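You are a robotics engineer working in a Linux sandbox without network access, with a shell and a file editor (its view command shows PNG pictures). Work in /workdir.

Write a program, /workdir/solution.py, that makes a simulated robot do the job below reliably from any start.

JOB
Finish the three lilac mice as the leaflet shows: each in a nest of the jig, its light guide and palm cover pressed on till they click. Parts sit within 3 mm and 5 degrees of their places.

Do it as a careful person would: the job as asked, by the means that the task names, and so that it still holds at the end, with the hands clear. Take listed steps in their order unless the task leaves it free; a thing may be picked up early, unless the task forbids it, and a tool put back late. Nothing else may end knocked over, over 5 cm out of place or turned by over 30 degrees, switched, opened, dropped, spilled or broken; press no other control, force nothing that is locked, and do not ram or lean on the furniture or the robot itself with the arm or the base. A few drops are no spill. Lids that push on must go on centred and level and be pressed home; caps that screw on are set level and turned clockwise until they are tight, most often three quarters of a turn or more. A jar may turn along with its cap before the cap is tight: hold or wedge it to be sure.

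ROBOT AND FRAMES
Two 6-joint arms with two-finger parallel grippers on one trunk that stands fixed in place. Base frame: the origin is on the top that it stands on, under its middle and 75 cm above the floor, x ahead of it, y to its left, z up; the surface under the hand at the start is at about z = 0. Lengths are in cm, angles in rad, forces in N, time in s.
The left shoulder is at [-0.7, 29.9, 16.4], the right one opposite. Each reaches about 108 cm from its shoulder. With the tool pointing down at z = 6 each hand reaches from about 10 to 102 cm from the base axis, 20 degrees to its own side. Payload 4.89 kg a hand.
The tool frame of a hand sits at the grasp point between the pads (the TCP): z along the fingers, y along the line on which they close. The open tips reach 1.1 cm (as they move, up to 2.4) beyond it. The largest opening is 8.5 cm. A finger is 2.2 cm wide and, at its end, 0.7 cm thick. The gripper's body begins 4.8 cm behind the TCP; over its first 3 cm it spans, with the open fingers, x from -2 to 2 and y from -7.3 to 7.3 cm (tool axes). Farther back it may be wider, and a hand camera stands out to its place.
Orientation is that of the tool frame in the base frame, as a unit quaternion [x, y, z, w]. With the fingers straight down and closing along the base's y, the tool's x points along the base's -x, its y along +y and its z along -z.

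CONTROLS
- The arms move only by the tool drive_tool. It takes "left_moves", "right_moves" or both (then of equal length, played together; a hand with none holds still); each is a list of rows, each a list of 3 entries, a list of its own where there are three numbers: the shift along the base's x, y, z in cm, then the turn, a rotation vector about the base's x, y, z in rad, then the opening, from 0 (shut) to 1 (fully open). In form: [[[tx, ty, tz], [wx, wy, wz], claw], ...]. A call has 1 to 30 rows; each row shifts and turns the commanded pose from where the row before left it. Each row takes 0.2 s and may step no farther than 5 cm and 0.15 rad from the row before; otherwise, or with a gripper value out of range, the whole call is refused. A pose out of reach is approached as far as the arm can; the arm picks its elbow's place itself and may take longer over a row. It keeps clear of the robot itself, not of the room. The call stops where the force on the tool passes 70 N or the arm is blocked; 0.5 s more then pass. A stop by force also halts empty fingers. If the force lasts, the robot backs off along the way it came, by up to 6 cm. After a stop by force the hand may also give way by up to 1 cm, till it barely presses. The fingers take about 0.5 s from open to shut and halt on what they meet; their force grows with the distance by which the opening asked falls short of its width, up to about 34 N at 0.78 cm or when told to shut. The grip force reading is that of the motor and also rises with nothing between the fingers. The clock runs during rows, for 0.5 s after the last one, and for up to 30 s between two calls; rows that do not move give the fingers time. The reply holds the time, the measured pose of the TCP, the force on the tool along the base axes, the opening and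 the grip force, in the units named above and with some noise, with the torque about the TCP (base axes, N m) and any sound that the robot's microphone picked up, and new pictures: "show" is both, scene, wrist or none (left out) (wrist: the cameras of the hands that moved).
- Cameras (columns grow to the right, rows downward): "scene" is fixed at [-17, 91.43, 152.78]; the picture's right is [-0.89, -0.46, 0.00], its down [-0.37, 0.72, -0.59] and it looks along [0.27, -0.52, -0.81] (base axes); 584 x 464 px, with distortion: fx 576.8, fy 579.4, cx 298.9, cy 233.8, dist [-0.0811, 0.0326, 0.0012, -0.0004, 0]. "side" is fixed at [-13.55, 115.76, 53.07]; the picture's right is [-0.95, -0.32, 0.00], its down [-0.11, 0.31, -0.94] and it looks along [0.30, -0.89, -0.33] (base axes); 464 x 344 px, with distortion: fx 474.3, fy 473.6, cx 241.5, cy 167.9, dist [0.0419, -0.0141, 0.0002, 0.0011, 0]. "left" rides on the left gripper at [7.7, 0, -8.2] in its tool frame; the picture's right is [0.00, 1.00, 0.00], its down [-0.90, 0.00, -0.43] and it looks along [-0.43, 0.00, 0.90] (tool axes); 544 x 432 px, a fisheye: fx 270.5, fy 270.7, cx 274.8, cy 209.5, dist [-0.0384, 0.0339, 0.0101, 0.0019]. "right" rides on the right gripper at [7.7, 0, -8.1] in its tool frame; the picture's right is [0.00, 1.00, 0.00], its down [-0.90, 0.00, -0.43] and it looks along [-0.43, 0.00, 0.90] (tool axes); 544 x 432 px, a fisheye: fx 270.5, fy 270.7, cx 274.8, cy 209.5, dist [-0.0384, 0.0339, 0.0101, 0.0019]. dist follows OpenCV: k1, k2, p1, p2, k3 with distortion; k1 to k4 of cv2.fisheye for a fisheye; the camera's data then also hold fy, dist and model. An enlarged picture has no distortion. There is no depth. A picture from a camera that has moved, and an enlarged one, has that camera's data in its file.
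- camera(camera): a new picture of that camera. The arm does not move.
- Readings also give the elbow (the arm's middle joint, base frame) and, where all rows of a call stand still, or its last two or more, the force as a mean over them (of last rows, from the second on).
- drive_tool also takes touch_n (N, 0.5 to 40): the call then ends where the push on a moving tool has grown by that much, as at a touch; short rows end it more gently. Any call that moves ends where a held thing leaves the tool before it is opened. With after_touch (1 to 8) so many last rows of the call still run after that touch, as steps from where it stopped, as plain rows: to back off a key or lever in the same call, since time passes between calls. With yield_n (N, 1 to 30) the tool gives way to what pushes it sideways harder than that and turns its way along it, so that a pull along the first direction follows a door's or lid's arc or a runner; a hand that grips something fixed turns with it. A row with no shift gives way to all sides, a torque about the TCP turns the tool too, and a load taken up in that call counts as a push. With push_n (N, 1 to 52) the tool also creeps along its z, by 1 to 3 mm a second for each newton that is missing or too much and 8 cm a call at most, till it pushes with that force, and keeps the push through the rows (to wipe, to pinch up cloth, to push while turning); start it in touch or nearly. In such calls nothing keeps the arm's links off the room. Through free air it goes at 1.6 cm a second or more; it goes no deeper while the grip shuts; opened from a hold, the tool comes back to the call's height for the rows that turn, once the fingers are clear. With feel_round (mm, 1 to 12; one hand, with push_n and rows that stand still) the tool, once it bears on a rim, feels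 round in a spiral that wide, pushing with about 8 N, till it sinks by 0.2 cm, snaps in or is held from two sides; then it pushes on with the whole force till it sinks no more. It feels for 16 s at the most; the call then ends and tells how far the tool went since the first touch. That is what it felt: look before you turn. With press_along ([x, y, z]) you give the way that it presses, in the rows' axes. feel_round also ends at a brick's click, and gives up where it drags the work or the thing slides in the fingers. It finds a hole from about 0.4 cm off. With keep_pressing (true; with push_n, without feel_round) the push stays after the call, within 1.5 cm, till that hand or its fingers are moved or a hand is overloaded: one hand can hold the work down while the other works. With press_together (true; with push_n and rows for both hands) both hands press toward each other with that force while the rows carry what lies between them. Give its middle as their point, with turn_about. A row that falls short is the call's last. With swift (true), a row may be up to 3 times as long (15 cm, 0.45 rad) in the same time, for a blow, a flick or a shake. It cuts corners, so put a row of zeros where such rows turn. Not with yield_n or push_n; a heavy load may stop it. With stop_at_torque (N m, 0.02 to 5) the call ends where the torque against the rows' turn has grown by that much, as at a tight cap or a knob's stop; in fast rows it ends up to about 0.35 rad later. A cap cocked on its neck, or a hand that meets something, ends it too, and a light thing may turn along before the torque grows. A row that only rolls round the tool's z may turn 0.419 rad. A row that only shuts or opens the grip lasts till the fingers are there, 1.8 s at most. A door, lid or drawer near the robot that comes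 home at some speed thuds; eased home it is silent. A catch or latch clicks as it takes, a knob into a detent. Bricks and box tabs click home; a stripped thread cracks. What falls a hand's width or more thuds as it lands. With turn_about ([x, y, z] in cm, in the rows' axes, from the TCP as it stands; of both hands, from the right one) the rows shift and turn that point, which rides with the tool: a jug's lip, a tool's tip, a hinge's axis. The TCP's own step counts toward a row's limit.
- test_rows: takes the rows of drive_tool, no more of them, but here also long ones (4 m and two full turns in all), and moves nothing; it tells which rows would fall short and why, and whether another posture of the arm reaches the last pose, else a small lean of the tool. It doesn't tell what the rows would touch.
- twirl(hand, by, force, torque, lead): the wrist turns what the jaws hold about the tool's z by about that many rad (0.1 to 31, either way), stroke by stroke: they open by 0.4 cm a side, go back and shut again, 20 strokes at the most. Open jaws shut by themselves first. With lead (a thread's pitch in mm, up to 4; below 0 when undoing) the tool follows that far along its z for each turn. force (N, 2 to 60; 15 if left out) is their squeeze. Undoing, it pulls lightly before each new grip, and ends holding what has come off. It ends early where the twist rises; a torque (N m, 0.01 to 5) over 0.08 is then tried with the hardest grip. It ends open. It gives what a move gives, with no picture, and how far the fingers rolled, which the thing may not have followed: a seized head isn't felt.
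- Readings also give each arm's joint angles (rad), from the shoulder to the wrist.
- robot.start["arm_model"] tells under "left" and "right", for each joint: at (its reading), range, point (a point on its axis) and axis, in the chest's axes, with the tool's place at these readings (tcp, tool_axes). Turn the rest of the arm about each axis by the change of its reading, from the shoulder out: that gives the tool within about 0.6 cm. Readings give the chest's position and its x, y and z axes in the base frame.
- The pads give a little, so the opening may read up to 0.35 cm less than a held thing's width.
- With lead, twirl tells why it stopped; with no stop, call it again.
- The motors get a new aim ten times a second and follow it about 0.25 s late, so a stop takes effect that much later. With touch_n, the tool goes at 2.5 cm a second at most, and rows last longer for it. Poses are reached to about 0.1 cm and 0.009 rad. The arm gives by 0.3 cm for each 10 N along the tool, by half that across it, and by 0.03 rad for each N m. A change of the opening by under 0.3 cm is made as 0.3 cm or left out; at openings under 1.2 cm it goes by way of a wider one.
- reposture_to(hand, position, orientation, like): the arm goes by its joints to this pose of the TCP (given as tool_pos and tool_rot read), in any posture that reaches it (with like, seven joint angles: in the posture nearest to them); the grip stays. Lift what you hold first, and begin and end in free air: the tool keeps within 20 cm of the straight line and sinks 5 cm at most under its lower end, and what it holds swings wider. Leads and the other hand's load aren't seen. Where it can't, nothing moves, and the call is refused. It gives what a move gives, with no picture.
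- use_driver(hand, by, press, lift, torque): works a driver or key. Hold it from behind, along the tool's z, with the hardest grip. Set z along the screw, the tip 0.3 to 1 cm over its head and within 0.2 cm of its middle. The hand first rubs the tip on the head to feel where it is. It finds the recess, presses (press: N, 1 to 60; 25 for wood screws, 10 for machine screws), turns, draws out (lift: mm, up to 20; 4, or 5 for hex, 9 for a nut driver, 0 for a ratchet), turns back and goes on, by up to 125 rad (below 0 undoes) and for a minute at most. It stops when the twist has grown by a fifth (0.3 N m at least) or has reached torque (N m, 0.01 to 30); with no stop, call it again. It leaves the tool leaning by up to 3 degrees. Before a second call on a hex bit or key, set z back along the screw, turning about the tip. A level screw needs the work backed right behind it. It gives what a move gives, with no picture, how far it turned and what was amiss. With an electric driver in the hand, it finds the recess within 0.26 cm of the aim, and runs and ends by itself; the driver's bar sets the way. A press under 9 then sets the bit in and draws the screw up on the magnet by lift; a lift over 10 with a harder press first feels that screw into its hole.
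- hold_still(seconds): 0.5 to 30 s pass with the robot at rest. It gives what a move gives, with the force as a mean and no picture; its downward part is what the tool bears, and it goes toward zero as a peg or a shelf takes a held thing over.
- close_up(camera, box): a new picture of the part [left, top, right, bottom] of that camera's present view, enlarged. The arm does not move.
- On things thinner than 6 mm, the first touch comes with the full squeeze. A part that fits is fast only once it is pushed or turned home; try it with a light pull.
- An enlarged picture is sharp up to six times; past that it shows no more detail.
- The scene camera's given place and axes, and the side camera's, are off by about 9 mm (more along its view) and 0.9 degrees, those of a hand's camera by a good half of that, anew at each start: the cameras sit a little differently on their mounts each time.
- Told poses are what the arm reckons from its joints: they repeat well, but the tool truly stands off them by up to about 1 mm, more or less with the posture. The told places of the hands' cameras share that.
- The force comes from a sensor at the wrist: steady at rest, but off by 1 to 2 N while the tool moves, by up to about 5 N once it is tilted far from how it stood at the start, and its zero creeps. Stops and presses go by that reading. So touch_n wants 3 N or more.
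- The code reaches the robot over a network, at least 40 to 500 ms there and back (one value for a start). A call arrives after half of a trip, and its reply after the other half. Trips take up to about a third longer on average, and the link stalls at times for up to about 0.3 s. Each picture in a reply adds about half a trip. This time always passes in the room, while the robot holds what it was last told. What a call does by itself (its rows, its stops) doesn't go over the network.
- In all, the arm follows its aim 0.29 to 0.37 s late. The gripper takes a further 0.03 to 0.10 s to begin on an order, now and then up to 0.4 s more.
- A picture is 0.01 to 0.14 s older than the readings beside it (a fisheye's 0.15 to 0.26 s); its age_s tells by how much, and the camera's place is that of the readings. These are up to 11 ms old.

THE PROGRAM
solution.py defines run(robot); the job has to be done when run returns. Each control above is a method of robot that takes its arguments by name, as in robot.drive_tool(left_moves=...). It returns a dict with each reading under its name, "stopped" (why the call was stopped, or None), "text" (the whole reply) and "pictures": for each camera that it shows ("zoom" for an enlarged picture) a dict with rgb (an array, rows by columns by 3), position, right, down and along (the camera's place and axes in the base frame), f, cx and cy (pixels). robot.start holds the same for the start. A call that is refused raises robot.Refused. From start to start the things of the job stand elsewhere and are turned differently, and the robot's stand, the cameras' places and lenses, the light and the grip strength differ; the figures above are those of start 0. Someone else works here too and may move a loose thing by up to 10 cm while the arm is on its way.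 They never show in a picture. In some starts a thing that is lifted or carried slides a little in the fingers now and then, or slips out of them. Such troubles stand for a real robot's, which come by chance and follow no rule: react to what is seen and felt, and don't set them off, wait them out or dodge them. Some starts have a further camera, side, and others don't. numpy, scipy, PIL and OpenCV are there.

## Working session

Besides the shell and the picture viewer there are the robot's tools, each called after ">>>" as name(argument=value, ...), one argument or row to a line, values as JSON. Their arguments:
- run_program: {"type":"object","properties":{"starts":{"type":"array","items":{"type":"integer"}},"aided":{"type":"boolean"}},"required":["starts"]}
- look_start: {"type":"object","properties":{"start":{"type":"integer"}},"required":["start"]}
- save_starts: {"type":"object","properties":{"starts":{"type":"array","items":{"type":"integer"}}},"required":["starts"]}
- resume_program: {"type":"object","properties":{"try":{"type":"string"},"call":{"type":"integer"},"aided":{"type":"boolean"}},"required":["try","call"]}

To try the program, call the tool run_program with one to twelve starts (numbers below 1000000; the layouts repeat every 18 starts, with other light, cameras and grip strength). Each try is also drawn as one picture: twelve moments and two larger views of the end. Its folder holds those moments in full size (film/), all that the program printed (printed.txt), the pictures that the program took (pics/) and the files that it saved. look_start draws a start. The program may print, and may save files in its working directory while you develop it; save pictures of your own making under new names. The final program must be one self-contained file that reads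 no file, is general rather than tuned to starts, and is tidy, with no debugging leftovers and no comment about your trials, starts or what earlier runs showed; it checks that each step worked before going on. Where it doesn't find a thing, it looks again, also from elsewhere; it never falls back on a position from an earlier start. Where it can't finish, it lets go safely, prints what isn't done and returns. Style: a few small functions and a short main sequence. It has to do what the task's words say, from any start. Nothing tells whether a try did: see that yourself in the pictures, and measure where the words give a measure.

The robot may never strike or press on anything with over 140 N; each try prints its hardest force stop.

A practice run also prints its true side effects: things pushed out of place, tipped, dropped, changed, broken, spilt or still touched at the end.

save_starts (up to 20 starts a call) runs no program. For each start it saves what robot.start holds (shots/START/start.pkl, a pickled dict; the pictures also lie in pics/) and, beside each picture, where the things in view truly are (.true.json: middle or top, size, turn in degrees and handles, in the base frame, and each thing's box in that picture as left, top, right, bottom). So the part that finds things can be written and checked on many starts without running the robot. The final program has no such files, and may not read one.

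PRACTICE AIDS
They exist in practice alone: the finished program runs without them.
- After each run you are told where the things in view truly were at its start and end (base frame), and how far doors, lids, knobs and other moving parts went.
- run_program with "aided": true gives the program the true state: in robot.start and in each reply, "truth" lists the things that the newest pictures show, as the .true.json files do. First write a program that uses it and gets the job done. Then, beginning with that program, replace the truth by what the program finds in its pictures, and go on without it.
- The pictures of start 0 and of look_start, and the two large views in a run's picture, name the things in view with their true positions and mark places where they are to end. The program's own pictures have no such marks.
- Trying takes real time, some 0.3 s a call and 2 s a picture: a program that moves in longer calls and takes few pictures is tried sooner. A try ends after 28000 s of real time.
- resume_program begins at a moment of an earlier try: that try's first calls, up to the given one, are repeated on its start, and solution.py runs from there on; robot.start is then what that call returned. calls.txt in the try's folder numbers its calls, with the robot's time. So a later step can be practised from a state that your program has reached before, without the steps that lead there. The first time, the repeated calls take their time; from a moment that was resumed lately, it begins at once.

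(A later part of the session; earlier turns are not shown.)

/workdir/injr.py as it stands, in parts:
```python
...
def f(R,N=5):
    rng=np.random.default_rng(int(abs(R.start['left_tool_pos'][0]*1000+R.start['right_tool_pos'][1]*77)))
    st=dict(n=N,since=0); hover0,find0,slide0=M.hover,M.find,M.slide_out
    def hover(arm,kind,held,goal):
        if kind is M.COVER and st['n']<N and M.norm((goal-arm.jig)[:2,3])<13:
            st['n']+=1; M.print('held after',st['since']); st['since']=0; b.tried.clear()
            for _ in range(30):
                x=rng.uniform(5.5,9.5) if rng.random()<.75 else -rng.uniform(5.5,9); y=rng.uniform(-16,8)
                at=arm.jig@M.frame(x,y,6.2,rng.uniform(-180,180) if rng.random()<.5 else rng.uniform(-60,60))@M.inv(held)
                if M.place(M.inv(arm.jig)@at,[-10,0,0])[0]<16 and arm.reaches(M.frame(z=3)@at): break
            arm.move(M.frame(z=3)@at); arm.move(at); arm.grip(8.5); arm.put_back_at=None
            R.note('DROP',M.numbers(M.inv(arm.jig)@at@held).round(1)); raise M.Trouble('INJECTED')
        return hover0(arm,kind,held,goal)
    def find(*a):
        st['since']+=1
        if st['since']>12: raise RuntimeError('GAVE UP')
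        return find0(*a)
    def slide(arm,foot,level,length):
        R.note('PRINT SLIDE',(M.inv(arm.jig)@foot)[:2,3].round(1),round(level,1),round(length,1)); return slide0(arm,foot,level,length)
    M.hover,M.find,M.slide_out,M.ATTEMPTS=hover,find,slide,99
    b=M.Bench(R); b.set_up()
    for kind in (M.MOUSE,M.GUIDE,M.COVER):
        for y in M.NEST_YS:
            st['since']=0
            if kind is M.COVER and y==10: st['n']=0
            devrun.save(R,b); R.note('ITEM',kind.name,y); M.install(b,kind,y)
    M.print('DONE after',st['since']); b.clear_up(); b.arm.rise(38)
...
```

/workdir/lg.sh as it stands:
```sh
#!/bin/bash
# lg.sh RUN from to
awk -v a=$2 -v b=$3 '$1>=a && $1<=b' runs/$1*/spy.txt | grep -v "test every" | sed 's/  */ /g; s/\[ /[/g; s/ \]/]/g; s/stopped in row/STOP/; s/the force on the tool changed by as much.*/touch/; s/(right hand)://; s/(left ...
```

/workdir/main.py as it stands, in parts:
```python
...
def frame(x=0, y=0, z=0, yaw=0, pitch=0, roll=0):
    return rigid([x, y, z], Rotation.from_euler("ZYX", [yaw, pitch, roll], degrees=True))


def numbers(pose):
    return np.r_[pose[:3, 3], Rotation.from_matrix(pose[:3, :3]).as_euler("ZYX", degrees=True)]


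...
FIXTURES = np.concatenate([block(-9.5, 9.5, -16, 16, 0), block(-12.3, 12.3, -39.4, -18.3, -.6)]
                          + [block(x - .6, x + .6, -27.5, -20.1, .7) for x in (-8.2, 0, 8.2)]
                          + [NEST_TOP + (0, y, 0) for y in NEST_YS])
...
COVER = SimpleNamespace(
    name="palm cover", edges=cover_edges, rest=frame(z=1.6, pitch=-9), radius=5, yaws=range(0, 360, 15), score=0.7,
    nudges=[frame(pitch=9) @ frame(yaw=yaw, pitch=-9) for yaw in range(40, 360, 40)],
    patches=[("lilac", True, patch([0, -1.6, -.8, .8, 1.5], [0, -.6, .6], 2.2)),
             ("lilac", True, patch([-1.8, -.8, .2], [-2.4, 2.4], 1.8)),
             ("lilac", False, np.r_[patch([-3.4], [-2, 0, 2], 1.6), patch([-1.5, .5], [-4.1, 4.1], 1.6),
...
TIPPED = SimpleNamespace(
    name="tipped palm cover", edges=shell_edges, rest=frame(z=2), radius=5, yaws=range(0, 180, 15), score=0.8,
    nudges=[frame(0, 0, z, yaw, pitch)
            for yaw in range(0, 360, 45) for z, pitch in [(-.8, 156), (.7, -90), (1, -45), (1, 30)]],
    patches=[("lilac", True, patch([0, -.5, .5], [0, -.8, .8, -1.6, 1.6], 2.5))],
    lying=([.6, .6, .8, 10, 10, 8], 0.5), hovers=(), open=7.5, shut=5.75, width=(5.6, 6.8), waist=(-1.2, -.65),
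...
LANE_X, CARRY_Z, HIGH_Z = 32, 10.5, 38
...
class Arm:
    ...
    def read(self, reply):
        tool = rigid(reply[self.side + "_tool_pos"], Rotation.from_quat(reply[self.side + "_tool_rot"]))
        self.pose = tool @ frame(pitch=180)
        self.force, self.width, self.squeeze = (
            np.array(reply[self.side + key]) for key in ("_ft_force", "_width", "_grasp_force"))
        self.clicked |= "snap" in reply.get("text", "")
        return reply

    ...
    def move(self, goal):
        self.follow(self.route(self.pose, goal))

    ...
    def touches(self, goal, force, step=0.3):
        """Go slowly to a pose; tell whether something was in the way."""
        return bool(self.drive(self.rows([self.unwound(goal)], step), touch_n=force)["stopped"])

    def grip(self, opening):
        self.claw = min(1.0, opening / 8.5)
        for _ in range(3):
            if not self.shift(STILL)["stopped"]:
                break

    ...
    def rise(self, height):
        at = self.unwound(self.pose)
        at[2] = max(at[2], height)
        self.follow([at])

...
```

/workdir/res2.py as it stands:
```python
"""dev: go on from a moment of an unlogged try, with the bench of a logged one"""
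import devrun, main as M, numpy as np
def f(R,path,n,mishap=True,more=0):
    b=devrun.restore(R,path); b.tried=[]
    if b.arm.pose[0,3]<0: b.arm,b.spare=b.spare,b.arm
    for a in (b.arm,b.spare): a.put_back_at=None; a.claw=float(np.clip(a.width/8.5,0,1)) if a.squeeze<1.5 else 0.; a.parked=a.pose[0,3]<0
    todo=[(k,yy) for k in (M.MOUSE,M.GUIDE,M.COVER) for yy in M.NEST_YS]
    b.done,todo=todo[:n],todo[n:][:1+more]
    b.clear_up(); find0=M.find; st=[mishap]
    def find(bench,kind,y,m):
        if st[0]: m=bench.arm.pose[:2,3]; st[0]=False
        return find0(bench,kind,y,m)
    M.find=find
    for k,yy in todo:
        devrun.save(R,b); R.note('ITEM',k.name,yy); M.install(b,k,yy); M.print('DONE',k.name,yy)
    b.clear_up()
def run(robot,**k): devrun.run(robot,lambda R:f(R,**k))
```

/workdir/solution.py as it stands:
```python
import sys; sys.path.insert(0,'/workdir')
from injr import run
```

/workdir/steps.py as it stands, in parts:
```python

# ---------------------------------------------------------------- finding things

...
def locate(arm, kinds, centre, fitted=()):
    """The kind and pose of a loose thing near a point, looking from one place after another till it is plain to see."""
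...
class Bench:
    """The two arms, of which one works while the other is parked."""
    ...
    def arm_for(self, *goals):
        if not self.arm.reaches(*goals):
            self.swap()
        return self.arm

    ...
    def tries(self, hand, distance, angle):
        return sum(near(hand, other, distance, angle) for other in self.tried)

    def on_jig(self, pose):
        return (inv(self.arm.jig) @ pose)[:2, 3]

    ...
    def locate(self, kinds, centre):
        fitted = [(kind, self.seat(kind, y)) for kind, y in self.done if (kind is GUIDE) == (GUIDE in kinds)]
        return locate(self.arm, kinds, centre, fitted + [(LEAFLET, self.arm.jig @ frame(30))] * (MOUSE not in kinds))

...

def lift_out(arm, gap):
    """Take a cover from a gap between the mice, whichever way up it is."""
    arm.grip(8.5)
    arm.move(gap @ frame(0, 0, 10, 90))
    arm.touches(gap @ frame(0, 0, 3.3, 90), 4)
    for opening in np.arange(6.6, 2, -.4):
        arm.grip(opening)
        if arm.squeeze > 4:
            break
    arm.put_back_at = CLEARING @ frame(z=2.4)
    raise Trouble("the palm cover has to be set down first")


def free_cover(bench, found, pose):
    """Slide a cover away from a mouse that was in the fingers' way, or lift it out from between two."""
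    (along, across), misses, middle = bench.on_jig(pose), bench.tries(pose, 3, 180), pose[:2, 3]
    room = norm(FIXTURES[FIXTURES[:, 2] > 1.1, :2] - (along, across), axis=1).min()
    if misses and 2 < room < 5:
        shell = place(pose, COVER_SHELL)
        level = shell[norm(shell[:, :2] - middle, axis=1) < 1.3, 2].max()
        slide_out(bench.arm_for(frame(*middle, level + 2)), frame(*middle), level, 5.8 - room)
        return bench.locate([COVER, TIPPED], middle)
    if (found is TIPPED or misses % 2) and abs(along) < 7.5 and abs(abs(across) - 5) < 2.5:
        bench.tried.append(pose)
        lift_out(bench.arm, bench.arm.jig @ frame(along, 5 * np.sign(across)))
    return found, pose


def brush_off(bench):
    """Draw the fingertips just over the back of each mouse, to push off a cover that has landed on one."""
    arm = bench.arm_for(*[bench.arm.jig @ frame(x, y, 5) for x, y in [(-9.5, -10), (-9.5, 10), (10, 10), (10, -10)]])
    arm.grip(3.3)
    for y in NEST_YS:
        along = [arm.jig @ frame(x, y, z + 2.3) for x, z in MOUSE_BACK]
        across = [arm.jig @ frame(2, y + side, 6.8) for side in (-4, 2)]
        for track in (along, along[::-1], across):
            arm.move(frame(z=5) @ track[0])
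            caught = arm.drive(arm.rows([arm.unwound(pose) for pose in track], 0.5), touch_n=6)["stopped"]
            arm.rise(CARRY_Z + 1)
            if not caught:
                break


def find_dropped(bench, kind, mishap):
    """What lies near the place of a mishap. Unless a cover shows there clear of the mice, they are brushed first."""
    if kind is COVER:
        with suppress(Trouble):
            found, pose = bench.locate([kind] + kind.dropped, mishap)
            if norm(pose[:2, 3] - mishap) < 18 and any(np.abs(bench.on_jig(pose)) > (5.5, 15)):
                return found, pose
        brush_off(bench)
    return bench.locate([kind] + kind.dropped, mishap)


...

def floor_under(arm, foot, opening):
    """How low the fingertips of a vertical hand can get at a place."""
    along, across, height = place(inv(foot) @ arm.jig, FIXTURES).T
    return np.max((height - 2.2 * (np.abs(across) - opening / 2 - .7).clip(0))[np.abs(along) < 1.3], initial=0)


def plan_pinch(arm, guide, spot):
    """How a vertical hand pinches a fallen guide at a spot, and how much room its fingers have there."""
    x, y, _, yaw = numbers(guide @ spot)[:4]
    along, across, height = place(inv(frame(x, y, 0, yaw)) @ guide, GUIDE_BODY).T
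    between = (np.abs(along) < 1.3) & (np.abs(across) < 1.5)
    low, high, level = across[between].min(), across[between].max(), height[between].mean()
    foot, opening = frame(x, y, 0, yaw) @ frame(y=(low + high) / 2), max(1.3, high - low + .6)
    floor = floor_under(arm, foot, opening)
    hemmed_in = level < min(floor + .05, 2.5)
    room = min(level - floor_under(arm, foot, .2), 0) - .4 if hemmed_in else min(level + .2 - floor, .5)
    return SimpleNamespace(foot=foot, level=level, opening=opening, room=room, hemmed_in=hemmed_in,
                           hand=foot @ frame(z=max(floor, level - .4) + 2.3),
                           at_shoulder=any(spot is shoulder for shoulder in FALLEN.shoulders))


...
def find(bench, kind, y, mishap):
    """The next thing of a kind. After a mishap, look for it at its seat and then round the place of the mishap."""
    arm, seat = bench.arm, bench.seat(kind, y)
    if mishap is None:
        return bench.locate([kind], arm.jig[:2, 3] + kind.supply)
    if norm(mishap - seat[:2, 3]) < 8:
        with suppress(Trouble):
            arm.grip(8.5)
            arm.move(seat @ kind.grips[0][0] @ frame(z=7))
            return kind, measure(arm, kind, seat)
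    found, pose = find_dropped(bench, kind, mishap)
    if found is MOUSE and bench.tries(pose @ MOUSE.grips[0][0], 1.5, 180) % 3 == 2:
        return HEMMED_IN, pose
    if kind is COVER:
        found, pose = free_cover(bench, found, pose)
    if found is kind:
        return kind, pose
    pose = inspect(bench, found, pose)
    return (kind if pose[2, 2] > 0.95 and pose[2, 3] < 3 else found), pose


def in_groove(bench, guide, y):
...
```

View /workdir/v/a.png

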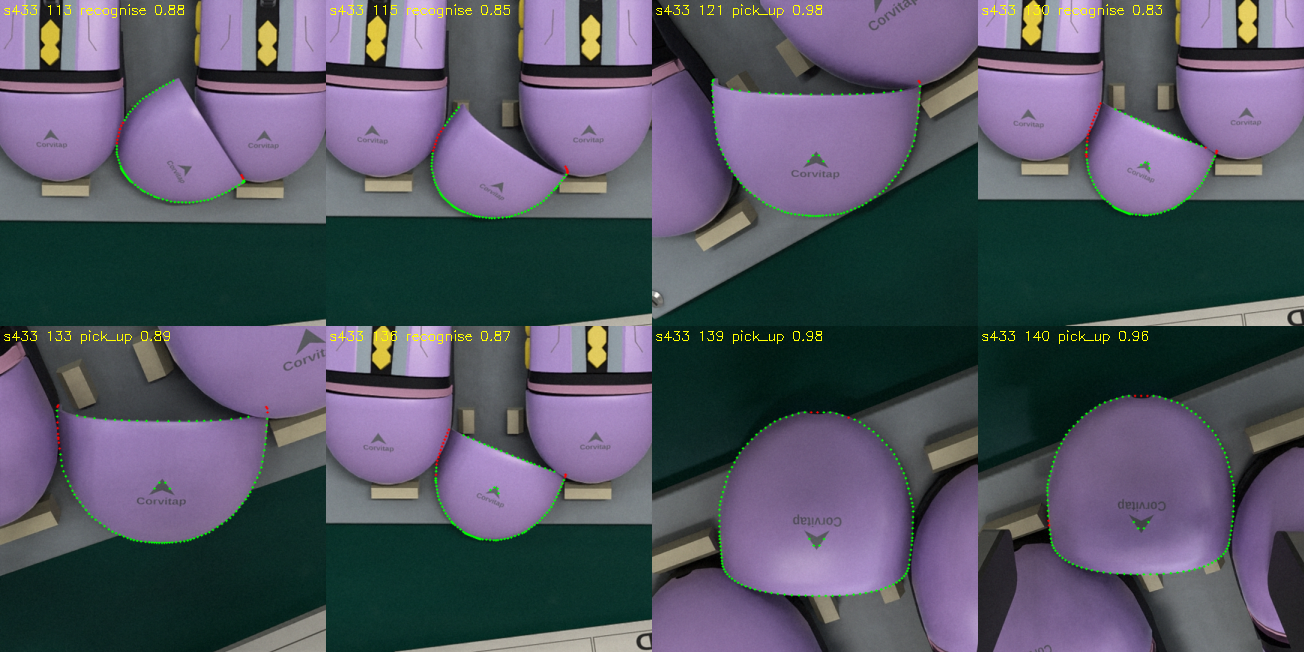

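```bash
cd /workdir; python3 - <<'E'
old=open('keep/main_080.py').read()
s=old[old.index('# ---------------------------------------------------------------- finding things')-2:]
head=open('core.py').read()+open('arm.py').read()
assert old.startswith(head); s=old[len(head):]
fu=s[s.index('def floor_under('):s.index('def plan_pinch(')]
s=s.replace(fu,'')
s=s.replace('def lift_out(arm, gap):',fu+'''def room_at(bench, pose):
    """How far a place is from the nearest mouse in the jig."""
    return norm(FIXTURES[FIXTURES[:, 2] > 1.1, :2] - bench.on_jig(pose), axis=1).min()


def plan_push(bench, cover, yaw, offset):
    """A level stroke of the shut fingertips against a cover, and how much good it promises."""
    way = frame(*cover[:2, 3], 0, yaw)
    floor = max(floor_under(bench.arm, way @ frame(offset, y), 0) for y in (-4.8, -3, -1))
    start, end = (way @ frame(offset, y, floor + 2.65, 180 * (abs(yaw) > 90))
                  for y in (-4.8, 3.5 - room_at(bench, cover)))
    merit = room_at(bench, way @ frame(y=2)) - floor - .3 * abs(offset) - bench.tries(start, 1, 180)
    return SimpleNamespace(start=start, end=end, merit=merit)


def push_clear(bench, cover):
    """Push a cover away from the mice, from a side where the fingers get down to it."""
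    pushes = [plan_push(bench, cover, yaw, offset) for yaw in range(-180, 180, 15) for offset in (0, -.5, .5, -1, 1)]
    push = max(pushes, key=lambda push: push.merit)
    bench.tried.append(push.start)
    arm = bench.arm_for(push.start, push.end)
    arm.grip(0)
    arm.move(frame(z=5) @ push.start)
    if not arm.touches(push.start, 4):
        arm.touches(push.end, 6)
    arm.rise(CARRY_Z)


def lift_out(arm, gap):''')
s=s.replace('''def brush_off(bench):''','''def free_cover(bench, found, pose):
    """Push a cover away from a mouse that was in the fingers' way, or lift it out from between two."""
    (along, across), misses = bench.on_jig(pose), bench.tries(pose, 3, 180)
    if misses and 2 < room_at(bench, pose) < 5:
        push_clear(bench, pose)
        return bench.locate([COVER, TIPPED], pose[:2, 3])
    if (found is TIPPED or misses % 2) and abs(along) < 7.5 and abs(abs(across) - 5) < 2.5:
        bench.tried.append(pose)
        lift_out(bench.arm, bench.arm.jig @ frame(along, 5 * np.sign(across)))
    return found, pose


def brush_off(bench):''')
s=s.replace('''    if found is kind:
        return kind, pose
    along, across = bench.on_jig(pose)
    if found is TIPPED and abs(along) < 7.5 and abs(abs(across) - 5) < 2.5:
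        lift_out(bench.arm, bench.arm.jig @ frame(along, 5 * np.sign(across)))
''','''    if kind is COVER:
        found, pose = free_cover(bench, found, pose)
    if found is kind:
        return kind, pose
''')
open('steps.py','w').write(s)
E
cat core.py arm.py steps.py > main.py; awk 'length>120' main.py
python3 - <<'E'
import main as M, numpy as np, time
from types import SimpleNamespace as S
np.set_printoptions(suppress=True,precision=1)
b=M.Bench.__new__(M.Bench); b.arm=S(jig=M.frame(32,0,1)); b.tried=[]
for x,y in [(7.1,-4.7),(7.9,-5),(7.5,-5.7),(8.5,-6.5),(9.5,-7.5),(10.3,0),(11,2.1),(-7,5),(-8,-4),(-9,0),(0,16.5),(5,16),(0,-16.5),(9,-14),(6,5)]:
    c=M.frame(32+x,y,2.3); t=time.time()
    P=[M.plan_push(b,c,yaw,o) for yaw in range(-180,180,15) for o in (0,-.5,.5,-1,1)]; p=max(P,key=lambda p:p.merit)
    print((x,y),'room %.1f'%M.room_at(b,c),M.numbers(M.inv(b.arm.jig)@p.start)[:4]-[0,0,2.4,0],M.numbers(M.inv(b.arm.jig)@p.end)[:2],'%.1f'%p.merit,'%.2fs'%(time.time()-t))
E
sed -i 's/def slide(arm,foot,level,length):/def slide(b,c):/; s/R.note(.PRINT SLIDE.*/M.print("PUSH",b.on_jig(c).round(1)); return slide0(b,c)/; s/M.slide_out/M.push_clear/g' injr.py; grep -n "slide\|push_clear" injr.py; awk '$1<=640' runs/083_start433/spy.txt | grep -c "   [lr] "; grep -n " 1218\.\| 1196\.\| 1197\.\| 1198\.\| 1199\.\| 120[0-9]\." runs/083_start433/calls.txt; ./lg.sh 083_start433 667 674 100
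```

```text
(7.1, -4.7) room 2.6 [  2.3  -4.7   1.1 -90. ] [ 8.  -4.7] 2.2 0.19s
(7.9, -5) room 3.3 [  3.1  -5.    1.1 -90. ] [ 8.1 -5. ] 2.9 0.19s
(7.5, -5.7) room 2.6 [  2.7  -5.2   1.1 -90. ] [ 8.4 -5.2] 2.0 0.19s
(8.5, -6.5) room 2.7 [ 3.9 -5.3  1.1 75. ] [ 9.3 -6.7] 2.3 0.19s
(9.5, -7.5) room 3.0 [ 5.6 -4.7  0.2 60. ] [10.1 -7.3] 3.2 0.19s
(10.3, 0) room 3.3 [ 7.3  3.7  0.2 45. ] [10.8  0.2] 3.7 0.19s
(11, 2.1) room 4.3 [11.  -2.7 -0.8  0. ] [11.   1.3] 5.1 0.19s
(-7, 5) room 3.2 [-2.2  5.   1.1 90. ] [-7.3  5. ] 3.0 0.19s
(-8, -4) room 3.4 [-3.2 -5.   1.1 90. ] [-8.1 -5. ] 2.9 0.19s
(-9, 0) room 3.4 [-6.3 -4.1  0.2 45. ] [-9.8 -0.6] 3.5 0.19s
(0, 16.5) room 3.2 [ 4.8 17.5 -0.8 90. ] [-0.3 17.5] 3.0 0.19s
(5, 16) room 2.9 [ 8.4 12.6  0.2 45. ] [ 4.6 16.4] 3.2 0.19s
(0, -16.5) room 3.2 [ -4.6 -15.3   0.2  75. ] [  0.3 -16.6] 2.7 0.18s
(9, -14) room 3.4 [ 9.  -9.2  0.2  0. ] [  9.  -14.1] 3.8 0.19s
(6, 5) room 2.3 [  1.2   5.    1.1 -90. ] [7.2 5. ] 1.6 0.19s
5:    st=dict(n=N,since=0); hover0,find0,slide0=M.hover,M.find,M.push_clear
20:    def slide(b,c):
21:        M.print("PUSH",b.on_jig(c).round(1)); return slide0(b,c)
22:    M.hover,M.find,M.push_clear,M.ATTEMPTS=hover,find,slide,99
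451
668:668 1196.7 s drive_tool
669:669 1198.4 s drive_tool
670:670 1200.2 s drive_tool
671:671 1201.7 s drive_tool
672:672 1203.5 s drive_tool
673:673 1203.6 s test_rows
674:674 1206.8 s drive_tool
675:675 1206.9 s camera
676:676 1207.3 s close_up
677:677 1208.8 s test_rows
667 l 7 {'touch_n': 12} t 1195.2 p [38.89, -8.9, 4.57] F [2.6, -0.4, -0.8] w 5.89 g 5.9 STOP 4  touc
667 PRINT Trying again: the palm cover had to be turned first.
668 l 4 t 1196.7 p [38.9, -8.9, 4.59] F [1.8, -0.1, -0.9] w 5.89 g 5.6 
669 l 4 t 1198.4 p [38.9, -8.9, 4.58] F [0.8, -0.1, -0.3] w 6.96 g 0.1 
670 l 5 t 1200.2 p [39.92, -7.97, 9.33] F [0.5, -0.2, 0.2] w 6.96 g 0.0 
671 l 4 t 1201.7 p [39.94, -7.98, 10.55] F [0.8, 0.6, -0.4] w 6.96 g 0.0 
672 l 4 t 1203.5 p [39.94, -7.98, 10.54] F [0.6, 0.3, -0.4] w 8.51 g 0.1 
674 l 12 t 1206.8 p [32.04, -7.95, 37.98] F [0.8, -0.9, 0.1] w 8.51 g 0.1 
```

```bash
cd /workdir; printf "import sys; sys.path.insert(0,'/workdir')\nfrom res import run\n" > solution.py
```

```text
(no output)
```

>>> resume_program(
  try="083_start433",
  call=672,
)

```text
start 433: the program ran to its end; ended at 1482 s after 160 calls; force stops 0; side effects: none; picture: runs/084_start433/film.png
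truly, at the start (base frame, cm): bare lilac mouse middle [31.9, 17.0, 1.9], turned -62.0 degrees; bare lilac mouse middle [18.2, 31.6, 1.9], turned 66.0 degrees; bare lilac mouse middle [37.8, 37.4, 1.9], turned 176.0 degrees; pink light guide middle [23.8, -28.8, 1.6], turned -90.0 degrees; lilac palm cover middle [24.6, -37.3, 1.6], turned -87.0 degrees; pink light guide middle [32.0, -28.8, 1.6], turned -90.0 degrees; lilac palm cover middle [31.9, -37.4, 1.6], turned -93.0 degrees; pink light guide middle [40.2, -28.8, 1.6], turned -90.0 degrees; lilac palm cover middle [39.4, -38.0, 1.6], turned -83.0 degrees; leaflet middle [58.0, -9.9, 13.3], turned -82.0 degrees; yellow thumb button middle [32.3, 13.7, 2.2], slid to -0.0 (shut 0.0, open 0.1); left mouse button middle [30.4, 14.1, 2.7], turned to -0.0 degrees (shut 0.0, open 1.0); yellow speed button middle [31.1, 16.5, 3.4], slid to -0.0 (shut 0.0, open 0.1); scroll wheel middle [28.9, 15.3, 2.4], turned to -0.0 degrees (shut 0.0, open 360.0); right mouse button middle [28.7, 17.3, 2.7], turned to -0.0 degrees (shut 0.0, open 1.0)
truly, at the end (base frame, cm): bare lilac mouse middle [32.6, -15.0, 2.9], turned -93.0 degrees; bare lilac mouse middle [32.7, 5.0, 2.9], turned -90.0 degrees; bare lilac mouse middle [32.6, -4.8, 2.9], turned -90.0 degrees; pink light guide middle [33.7, 5.0, 3.8], turned -90.0 degrees; lilac palm cover middle [36.5, 5.1, 3.4], turned -89.0 degrees; pink light guide middle [33.6, -4.8, 3.8], turned -90.0 degrees; lilac palm cover middle [36.4, -4.8, 3.4], turned -88.0 degrees; pink light guide middle [33.7, -15.1, 3.8], turned -94.0 degrees; lilac palm cover middle [36.5, -15.3, 3.4], turned -93.0 degrees; yellow speed button middle [31.7, 5.0, 4.4], slid to -0.0 (shut 0.0,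 open 0.1); right mouse button middle [30.0, 6.8, 3.7], turned to -0.0 degrees (shut 0.0, open 1.0); left mouse button middle [30.0, 3.2, 3.7], turned to -0.0 degrees (shut 0.0, open 1.0); yellow thumb button middle [31.4, 1.9, 3.2], slid to -0.0 (shut 0.0, open 0.1); scroll wheel middle [29.2, 5.0, 3.4], turned to 0.0 degrees (shut 0.0, open 360.0); yellow speed button middle [31.6, -4.8, 4.4], slid to -0.0 (shut 0.0, open 0.1); right mouse button middle [29.9, -3.0, 3.7], turned to -0.0 degrees (shut 0.0, open 1.0)
truly, parts that move: yellow thumb button slides from 0 (shut) to 1 (open) mm: -0 at the start, -0 to -0 on the way, -0 at the end; left mouse button turns from 0 (shut) to 1 (open) degrees: -0 at the start, -0 to -0 on the way, -0 at the end; yellow speed button slides from 0 (shut) to 1 (open) mm: -0 at the start, -0 to -0 on the way, -0 at the end; scroll wheel turns from 0 (shut) to 360 (open) degrees: -0 at the start, -0 to -0 on the way, 0 at the end; right mouse button turns from 0 (shut) to 1 (open) degrees: -0 at the start, -0 to -0 on the way, -0 at the end; left mouse button turns from 0 (shut) to 1 (open) degrees: -0 at the start, -0 to -0 on the way, -0 at the end; left mouse button turns from 0 (shut) to 1 (open) degrees: -0 at the start, -0 to -0 on the way, -0 at the end; right mouse button turns from 0 (shut) to 1 (open) degrees: -0 at the start, -0 to -0 on the way, -0 at the end
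16 palm cover is not between fingers.
44 palm cover is not between fingers.
71 palm cover is not between fingers.
98 palm cover is not between fingers.
156 DONE palm cover 10
calls 160 pics 33 t 1481.9 real 200
```

```bash
cd /workdir; ./lg.sh 084 0 200 150 | grep -E " [MRIP] |PRINT|STOP|touch_n" | head -30; cat > solution.py <<E
import sys; sys.path.insert(0,'/workdir')
import res2
def run(robot): res2.run(robot,path='/workdir/runs/081_start419/bench424.pkl',n=8)
E
```

```text
9 R l palm c #1 m=[0.89 0.85] at [39.81 -10.04 1.69 -23.5 -10.19 0.04]
13 M pick_up l cover #2 m=0.94 at [39.68 -10.06 2. -23.35] d [-0.05 -0.08 0.33 0.15 0.77 0.02]
15 l 17 {'touch_n': 6} t 1224.2 p [38.63, -9.58, 5.76] F [0.1, -0.1, 1.3] w 7.55 g 0.3 STOP 6  touch
16 M pick_up l cover #3 m=0.92 at [39.67 -10.01 2.05 -23.25] d [-0.02 0.05 0.05 0.1 0.22 0.08]
16 PRINT Trying again: the palm cover is not between the fingers.
25 R l palm c #5 m=[0.86 0.81] at [39.8 -10.01 1.74 -23.45 -10.01 0.21]
29 l 20 {'touch_n': 4} t 1249.3 p [35.06, -10.14, 4.53] F [0.7, 0.1, -0.1] w 0.0 g 34.3 
30 l 20 {'touch_n': 6} t 1250.9 p [35.7, -10.08, 4.49] F [1.1, 0.1, 0.5] w 0.0 g 34.2 STOP 4  touch
36 R l palm c #7 m=[0.92 0.86] at [40.34 -10.08 1.85 -19.57 -9.95 0.14]
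41 M pick_up l cover #8 m=0.96 at [40.17 -10.06 2.12 -19.62] d [-0.12 -0.04 0.3 -0.05 0.9 -0.02]
43 l 17 {'touch_n': 6} t 1276.2 p [39.05, -9.68, 5.57] F [0.7, 1.5, 1.3] w 7.52 g 0.1 STOP 7  touch
44 M pick_up l cover #9 m=0.97 at [40.22 -10.07 2.09 -19.32] d [0.05 0.01 -0.04 0.3 0.79 -0.16]
44 PRINT Trying again: the palm cover is not between the fingers.
54 R l palm c #11 m=[0.87 0.82] at [40.34 -10.08 1.86 -19.5 -9.8 0.1]
58 l 20 {'touch_n': 4} t 1305.1 p [35.73, -8.9, 6.19] F [1.5, -0.3, 1.1] w 0.0 g 36.3 STOP 14  touch
64 R l palm c #13 m=[0.93 0.87] at [40.37 -10.09 1.81 -19.6 -10.05 0.2]
68 M pick_up l cover #14 m=0.94 at [40.24 -10.1 2.06 -19.54] d [-0.07 -0.05 0.27 0.05 0.76 -0.16]
70 l 17 {'touch_n': 6} t 1324.0 p [39.1, -9.75, 5.44] F [2.2, 1.0, 0.9] w 7.55 g 0.0 STOP 8  touch
71 M pick_up l cover #15 m=0.93 at [40.22 -10.06 2.07 -19.55] d [-0.03 0.02 0.01 -0. 0.12 0.02]
71 PRINT Trying again: the palm cover is not between the fingers.
80 R l palm c #17 m=[0.89 0.82] at [40.34 -10.09 1.87 -19.53 -9.82 0.1]
84 l 20 {'touch_n': 4} t 1347.9 p [35.65, -10.86, 5.61] F [1.1, 0.7, -0.3] w 0.0 g 34.3 STOP 16  touch
90 R l palm c #19 m=[0.92 0.88] at [40.35 -10.06 1.87 -19.56 -9.88 0.16]
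95 M pick_up l cover #20 m=0.97 at [40.18 -10.07 2.09 -19.63] d [-0.12 -0.06 0.24 -0.07 0.83 -0.04]
97 l 17 {'touch_n': 6} t 1372.9 p [39.13, -9.7, 5.48] F [1.3, 0.9, 1.2] w 7.49 g 0.0 STOP 8  touch
98 M pick_up l cover #21 m=0.98 at [40.22 -10.06 2.1 -19.33] d [0.04 0.02 0.01 0.3 0.96 -0.21]
98 PRINT Trying again: the palm cover is not between the fingers.
108 R l palm c #23 m=[0.86 0.87] at [40.35 -10.08 1.87 -19.48 -9.77 0.18]
112 l 20 {'touch_n': 4} t 1403.2 p [35.41, -9.9, 4.44] F [0.4, -0.9, 0.9] w 0.0 g 36.1 
113 l 19 {'touch_n': 6} t 1407.7 p [40.07, -10.98, 4.45] F [0.3, -0.3, -0.1] w 0.0 g 36.3 
```

>>> resume_program(
  try="080_start419",
  call=440,
)

```text
start 419: the program ran to its end; ended at 946 s after 80 calls; force stops 1, the hardest at 70 N; side effects: none; picture: runs/085_start419/film.png
truly, at the start (base frame, cm): bare lilac mouse middle [23.6, 20.2, 1.9], turned 101.0 degrees; bare lilac mouse middle [48.1, 22.2, 1.9], turned -77.0 degrees; bare lilac mouse middle [29.7, 38.5, 1.9], turned -84.0 degrees; pink light guide middle [23.8, -23.8, 1.6], turned -90.0 degrees; lilac palm cover middle [22.5, -34.0, 1.6], turned -95.0 degrees; pink light guide middle [32.0, -23.8, 1.6], turned -90.0 degrees; lilac palm cover middle [32.5, -33.3, 1.6], turned -87.0 degrees; pink light guide middle [40.2, -23.8, 1.6], turned -90.0 degrees; lilac palm cover middle [40.8, -34.1, 1.6], turned -83.0 degrees; leaflet middle [59.1, -6.7, 13.3], turned -95.0 degrees; yellow speed button middle [47.1, 22.0, 3.4], slid to -0.0 (shut 0.0, open 0.1); yellow thumb button middle [47.5, 18.9, 2.2], slid to -0.0 (shut 0.0, open 0.1); left mouse button middle [45.9, 19.9, 2.7], turned to -0.0 degrees (shut 0.0, open 1.0); scroll wheel middle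 [44.7, 21.5, 2.4], turned to -0.0 degrees (shut 0.0, open 360.0); right mouse button middle [45.1, 23.4, 2.7], turned to -0.0 degrees (shut 0.0, open 1.0); right mouse button middle [26.5, 19.0, 2.7], turned to -0.0 degrees (shut 0.0, open 1.0)
truly, at the end (base frame, cm): bare lilac mouse middle [32.6, 9.9, 2.9], turned -90.0 degrees; bare lilac mouse middle [32.6, 0.2, 2.9], turned -90.0 degrees; bare lilac mouse middle [32.6, -10.2, 2.9], turned -91.0 degrees; pink light guide middle [33.7, 9.9, 3.8], turned -90.0 degrees; lilac palm cover middle [36.5, 9.9, 3.4], turned -90.0 degrees; pink light guide middle [33.6, 0.2, 3.8], turned -90.0 degrees; lilac palm cover middle [36.4, 0.2, 3.4], turned -90.0 degrees; pink light guide middle [33.6, -10.2, 3.8], turned -92.0 degrees; lilac palm cover middle [36.4, -10.2, 3.4], turned -91.0 degrees; yellow speed button middle [31.6, 9.9, 4.4], slid to -0.0 (shut 0.0, open 0.1); left mouse button middle [29.9, 8.1, 3.7], turned to -0.0 degrees (shut 0.0, open 1.0); right mouse button middle [29.9, 11.8, 3.7], turned to -0.0 degrees (shut 0.0, open 1.0); yellow thumb button middle [31.3, 6.9, 3.2], slid to -0.0 (shut 0.0, open 0.1); scroll wheel middle [29.1, 10.0, 3.4], turned to -0.0 degrees (shut 0.0, open 360.0); yellow speed button middle [31.6, 0.2, 4.4], slid to -0.0 (shut 0.0, open 0.1); right mouse button middle [29.9, 2.0, 3.7], turned to -0.0 degrees (shut 0.0, open 1.0)
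truly, parts that move: yellow speed button slides from 0 (shut) to 1 (open) mm: -0 at the start, -0 to -0 on the way, -0 at the end; yellow thumb button slides from 0 (shut) to 1 (open) mm: -0 at the start, -0 to -0 on the way, -0 at the end; left mouse button turns from 0 (shut) to 1 (open) degrees: -0 at the start, -0 to -0 on the way, -0 at the end; scroll wheel turns from 0 (shut) to 360 (open) degrees: -0 at the start, -0 to -0 on the way, -0 at the end; right mouse button turns from 0 (shut) to 1 (open) degrees: -0 at the start, -0 to -0 on the way, -0 at the end; right mouse button turns from 0 (shut) to 1 (open) degrees: -0 at the start, -0 to -0 on the way, -0 at the end; right mouse button turns from 0 (shut) to 1 (open) degrees: -0 at the start, -0 to -0 on the way, -0 at the end; right mouse button turns from 0 (shut) to 1 (open) degrees: -0 at the start, -0 to -0 on the way, -0 at the end
19 palm cover is not between fingers.
76 DONE palm cover 10
calls 80 pics 16 t 945.4 real 106
```

```bash
cd /workdir; cat solution.py; cat core.py arm.py steps.py | cmp - main.py && echo same; ./lg.sh 084 108 135 150 | grep -E " [MRIP] |PRINT|STOP|touch_n" | head; echo; ./lg.sh 085 0 60 150 | grep -E " [MRIP] |PRINT|STOP|touch_n" | head -14; ./lg.sh 085 60 80 190 | grep "limit"
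```

```text
import sys; sys.path.insert(0,'/workdir')
import res2
def run(robot): res2.run(robot,path='/workdir/runs/081_start419/bench424.pkl',n=8)
same
108 R l palm c #23 m=[0.86 0.87] at [40.35 -10.08 1.87 -19.48 -9.77 0.18]
112 l 20 {'touch_n': 4} t 1403.2 p [35.41, -9.9, 4.44] F [0.4, -0.9, 0.9] w 0.0 g 36.1 
113 l 19 {'touch_n': 6} t 1407.7 p [40.07, -10.98, 4.45] F [0.3, -0.3, -0.1] w 0.0 g 36.3 
119 R l palm c #25 m=[1. 0.99] at [44.04 -10.54 1.61 -3.66 -4.45 -7.43]
123 M pick_up l cover #26 m=1.00 at [43.97 -10.52 1.52 -3.64] d [-0.08 0.03 -0.09 0.05 0.14 -0.02]
125 l 17 {'touch_n': 6} t 1428.7 p [42.91, -10.4, 2.29] F [0.6, 0.1, 1.1] w 7.52 g 0.1 
126 M pick_up l cover #27 m=0.99 at [43.94 -10.54 1.54 -3.6] d [-0.03 -0.03 0.02 0.03 -0.03 0.08]
133 l 10 {'touch_n': 8} t 1444.3 p [35.48, 5.04, 6.65] F [0.5, -1.3, 0.8] w 6.53 g 31.2 
134 M check_hold l cover #28 m=0.90 at [36.58 5.04 5.71 0.12] d [0.02 -0. -0.06 -0.11 -1.5 -0.62]
135 M seated l mouse #29 m=0.92 at [32.67 5.02 0.93 0.36] d [-0.01 0.03 -0.05 0.32 -0.19 -0.14]

7 M find l cover #0 m=0.47 NONE at [36.09 9.95 3.21 -0.29] d [-0.4 -0.07 -0.24 -0.29 -5.07 0.07]
12 R l palm c #2 m=[0.93 0.93] at [40.9 -6.26 2.24 -61.26 -23.87 -9.7]
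16 M pick_up l cover #3 m=1.00 at [40.86 -6.35 2.19 -61.14] d [0.03 -0.07 -0.08 0.22 0.64 0.15]
18 l 17 {'touch_n': 6} t 830.2 p [40.42, -4.7, 3.9] F [-0.6, -0.8, 0.3] w 7.49 g 0.1 STOP 12  touch
19 M pick_up l cover #4 m=0.99 at [40.85 -6.37 2.2 -60.95] d [0.02 -0.01 -0. 0.22 0.28 0.06]
19 PRINT Trying again: the palm cover is not between the fingers.
28 R l palm c #6 m=[0.93 0.93] at [40.88 -6.29 2.24 -61.33 -23.64 -9.75]
32 l 20 {'touch_n': 4} t 859.0 p [36.11, -5.35, 4.41] F [-0.3, -1.3, 1.2] w 0.0 g 30.8 
33 l 21 {'touch_n': 6} t 861.8 p [38.34, -5.36, 4.41] F [-0.9, -1.0, 1.5] w 0.0 g 30.7 STOP 10  touch
39 R l palm c #8 m=[1. 1.] at [43.23 -7.13 1.91 -73.23 -11.31 -9.37]
43 M pick_up l cover #9 m=1.00 at [43.26 -7.21 1.72 -73.02] d [0.05 0.04 -0.19 0.23 0.12 0.25]
45 l 17 {'touch_n': 6} t 886.4 p [43.04, -5.93, 2.37] F [0.0, -1.0, 1.6] w 7.52 g 0.0 
46 M pick_up l cover #10 m=0.94 at [43.24 -7.17 1.72 -72.94] d [-0.04 -0.01 -0. 0.07 0. 0.1]
53 l 10 {'touch_n': 8} t 905.1 p [35.41, 10.0, 6.67] F [-1.3, -1.0, 0.9] w 6.53 g 37.5 
74 l 4 t 936.6 p [36.1, 9.89, 7.26] F [0.2, -2.0, 3.2] w 0.0 g 27.8 heard: snap  STOP 4  the force on the tool passed its limit at 70 N (the readings are from after the s
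```

```bash
cd /workdir; python3 - <<'E'
s=open('steps.py').read()
a='''    merit = room_at(bench, way @ frame(y=2)) - floor - .3 * abs(offset) - bench.tries(start, 1, 180)
    return SimpleNamespace(start=start, end=end, merit=merit)
'''
b='''    drawbacks = floor + 3 * (floor > 2) + .3 * abs(offset) + .5 * bench.tries(start, 1, 180)
    return SimpleNamespace(start=start, end=end, merit=room_at(bench, way @ frame(y=2)) - drawbacks)
'''
assert a in s; s=s.replace(a,b)
assert 'arm.touches(push.end, 6)' in s; s=s.replace('arm.touches(push.end, 6)','arm.touches(push.end, 10)')
open('steps.py','w').write(s)
s=open('injr.py').read()
s=s.replace("y=rng.uniform(-16,8)","y=rng.choice([-5,-5,5])+rng.uniform(-2,2) if rng.random()<.75 else rng.uniform(-16,14)").replace("rng.uniform(5.5,9.5) if rng.random()<.75 else -rng.uniform(5.5,9)","rng.uniform(6,8.5) if rng.random()<.75 else -rng.uniform(5,7.5)").replace("M.frame(x,y,6.2,","M.frame(x,y,5.6,")
open('injr.py','w').write(s)
E
cat core.py arm.py steps.py > main.py; awk 'length>120' main.py; python3 -c "import main, injr"; cp main.py keep/main_086.py; printf "import sys; sys.path.insert(0,'/workdir')\nfrom injr import run\n" > solution.py
```

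```text
(no output)
```

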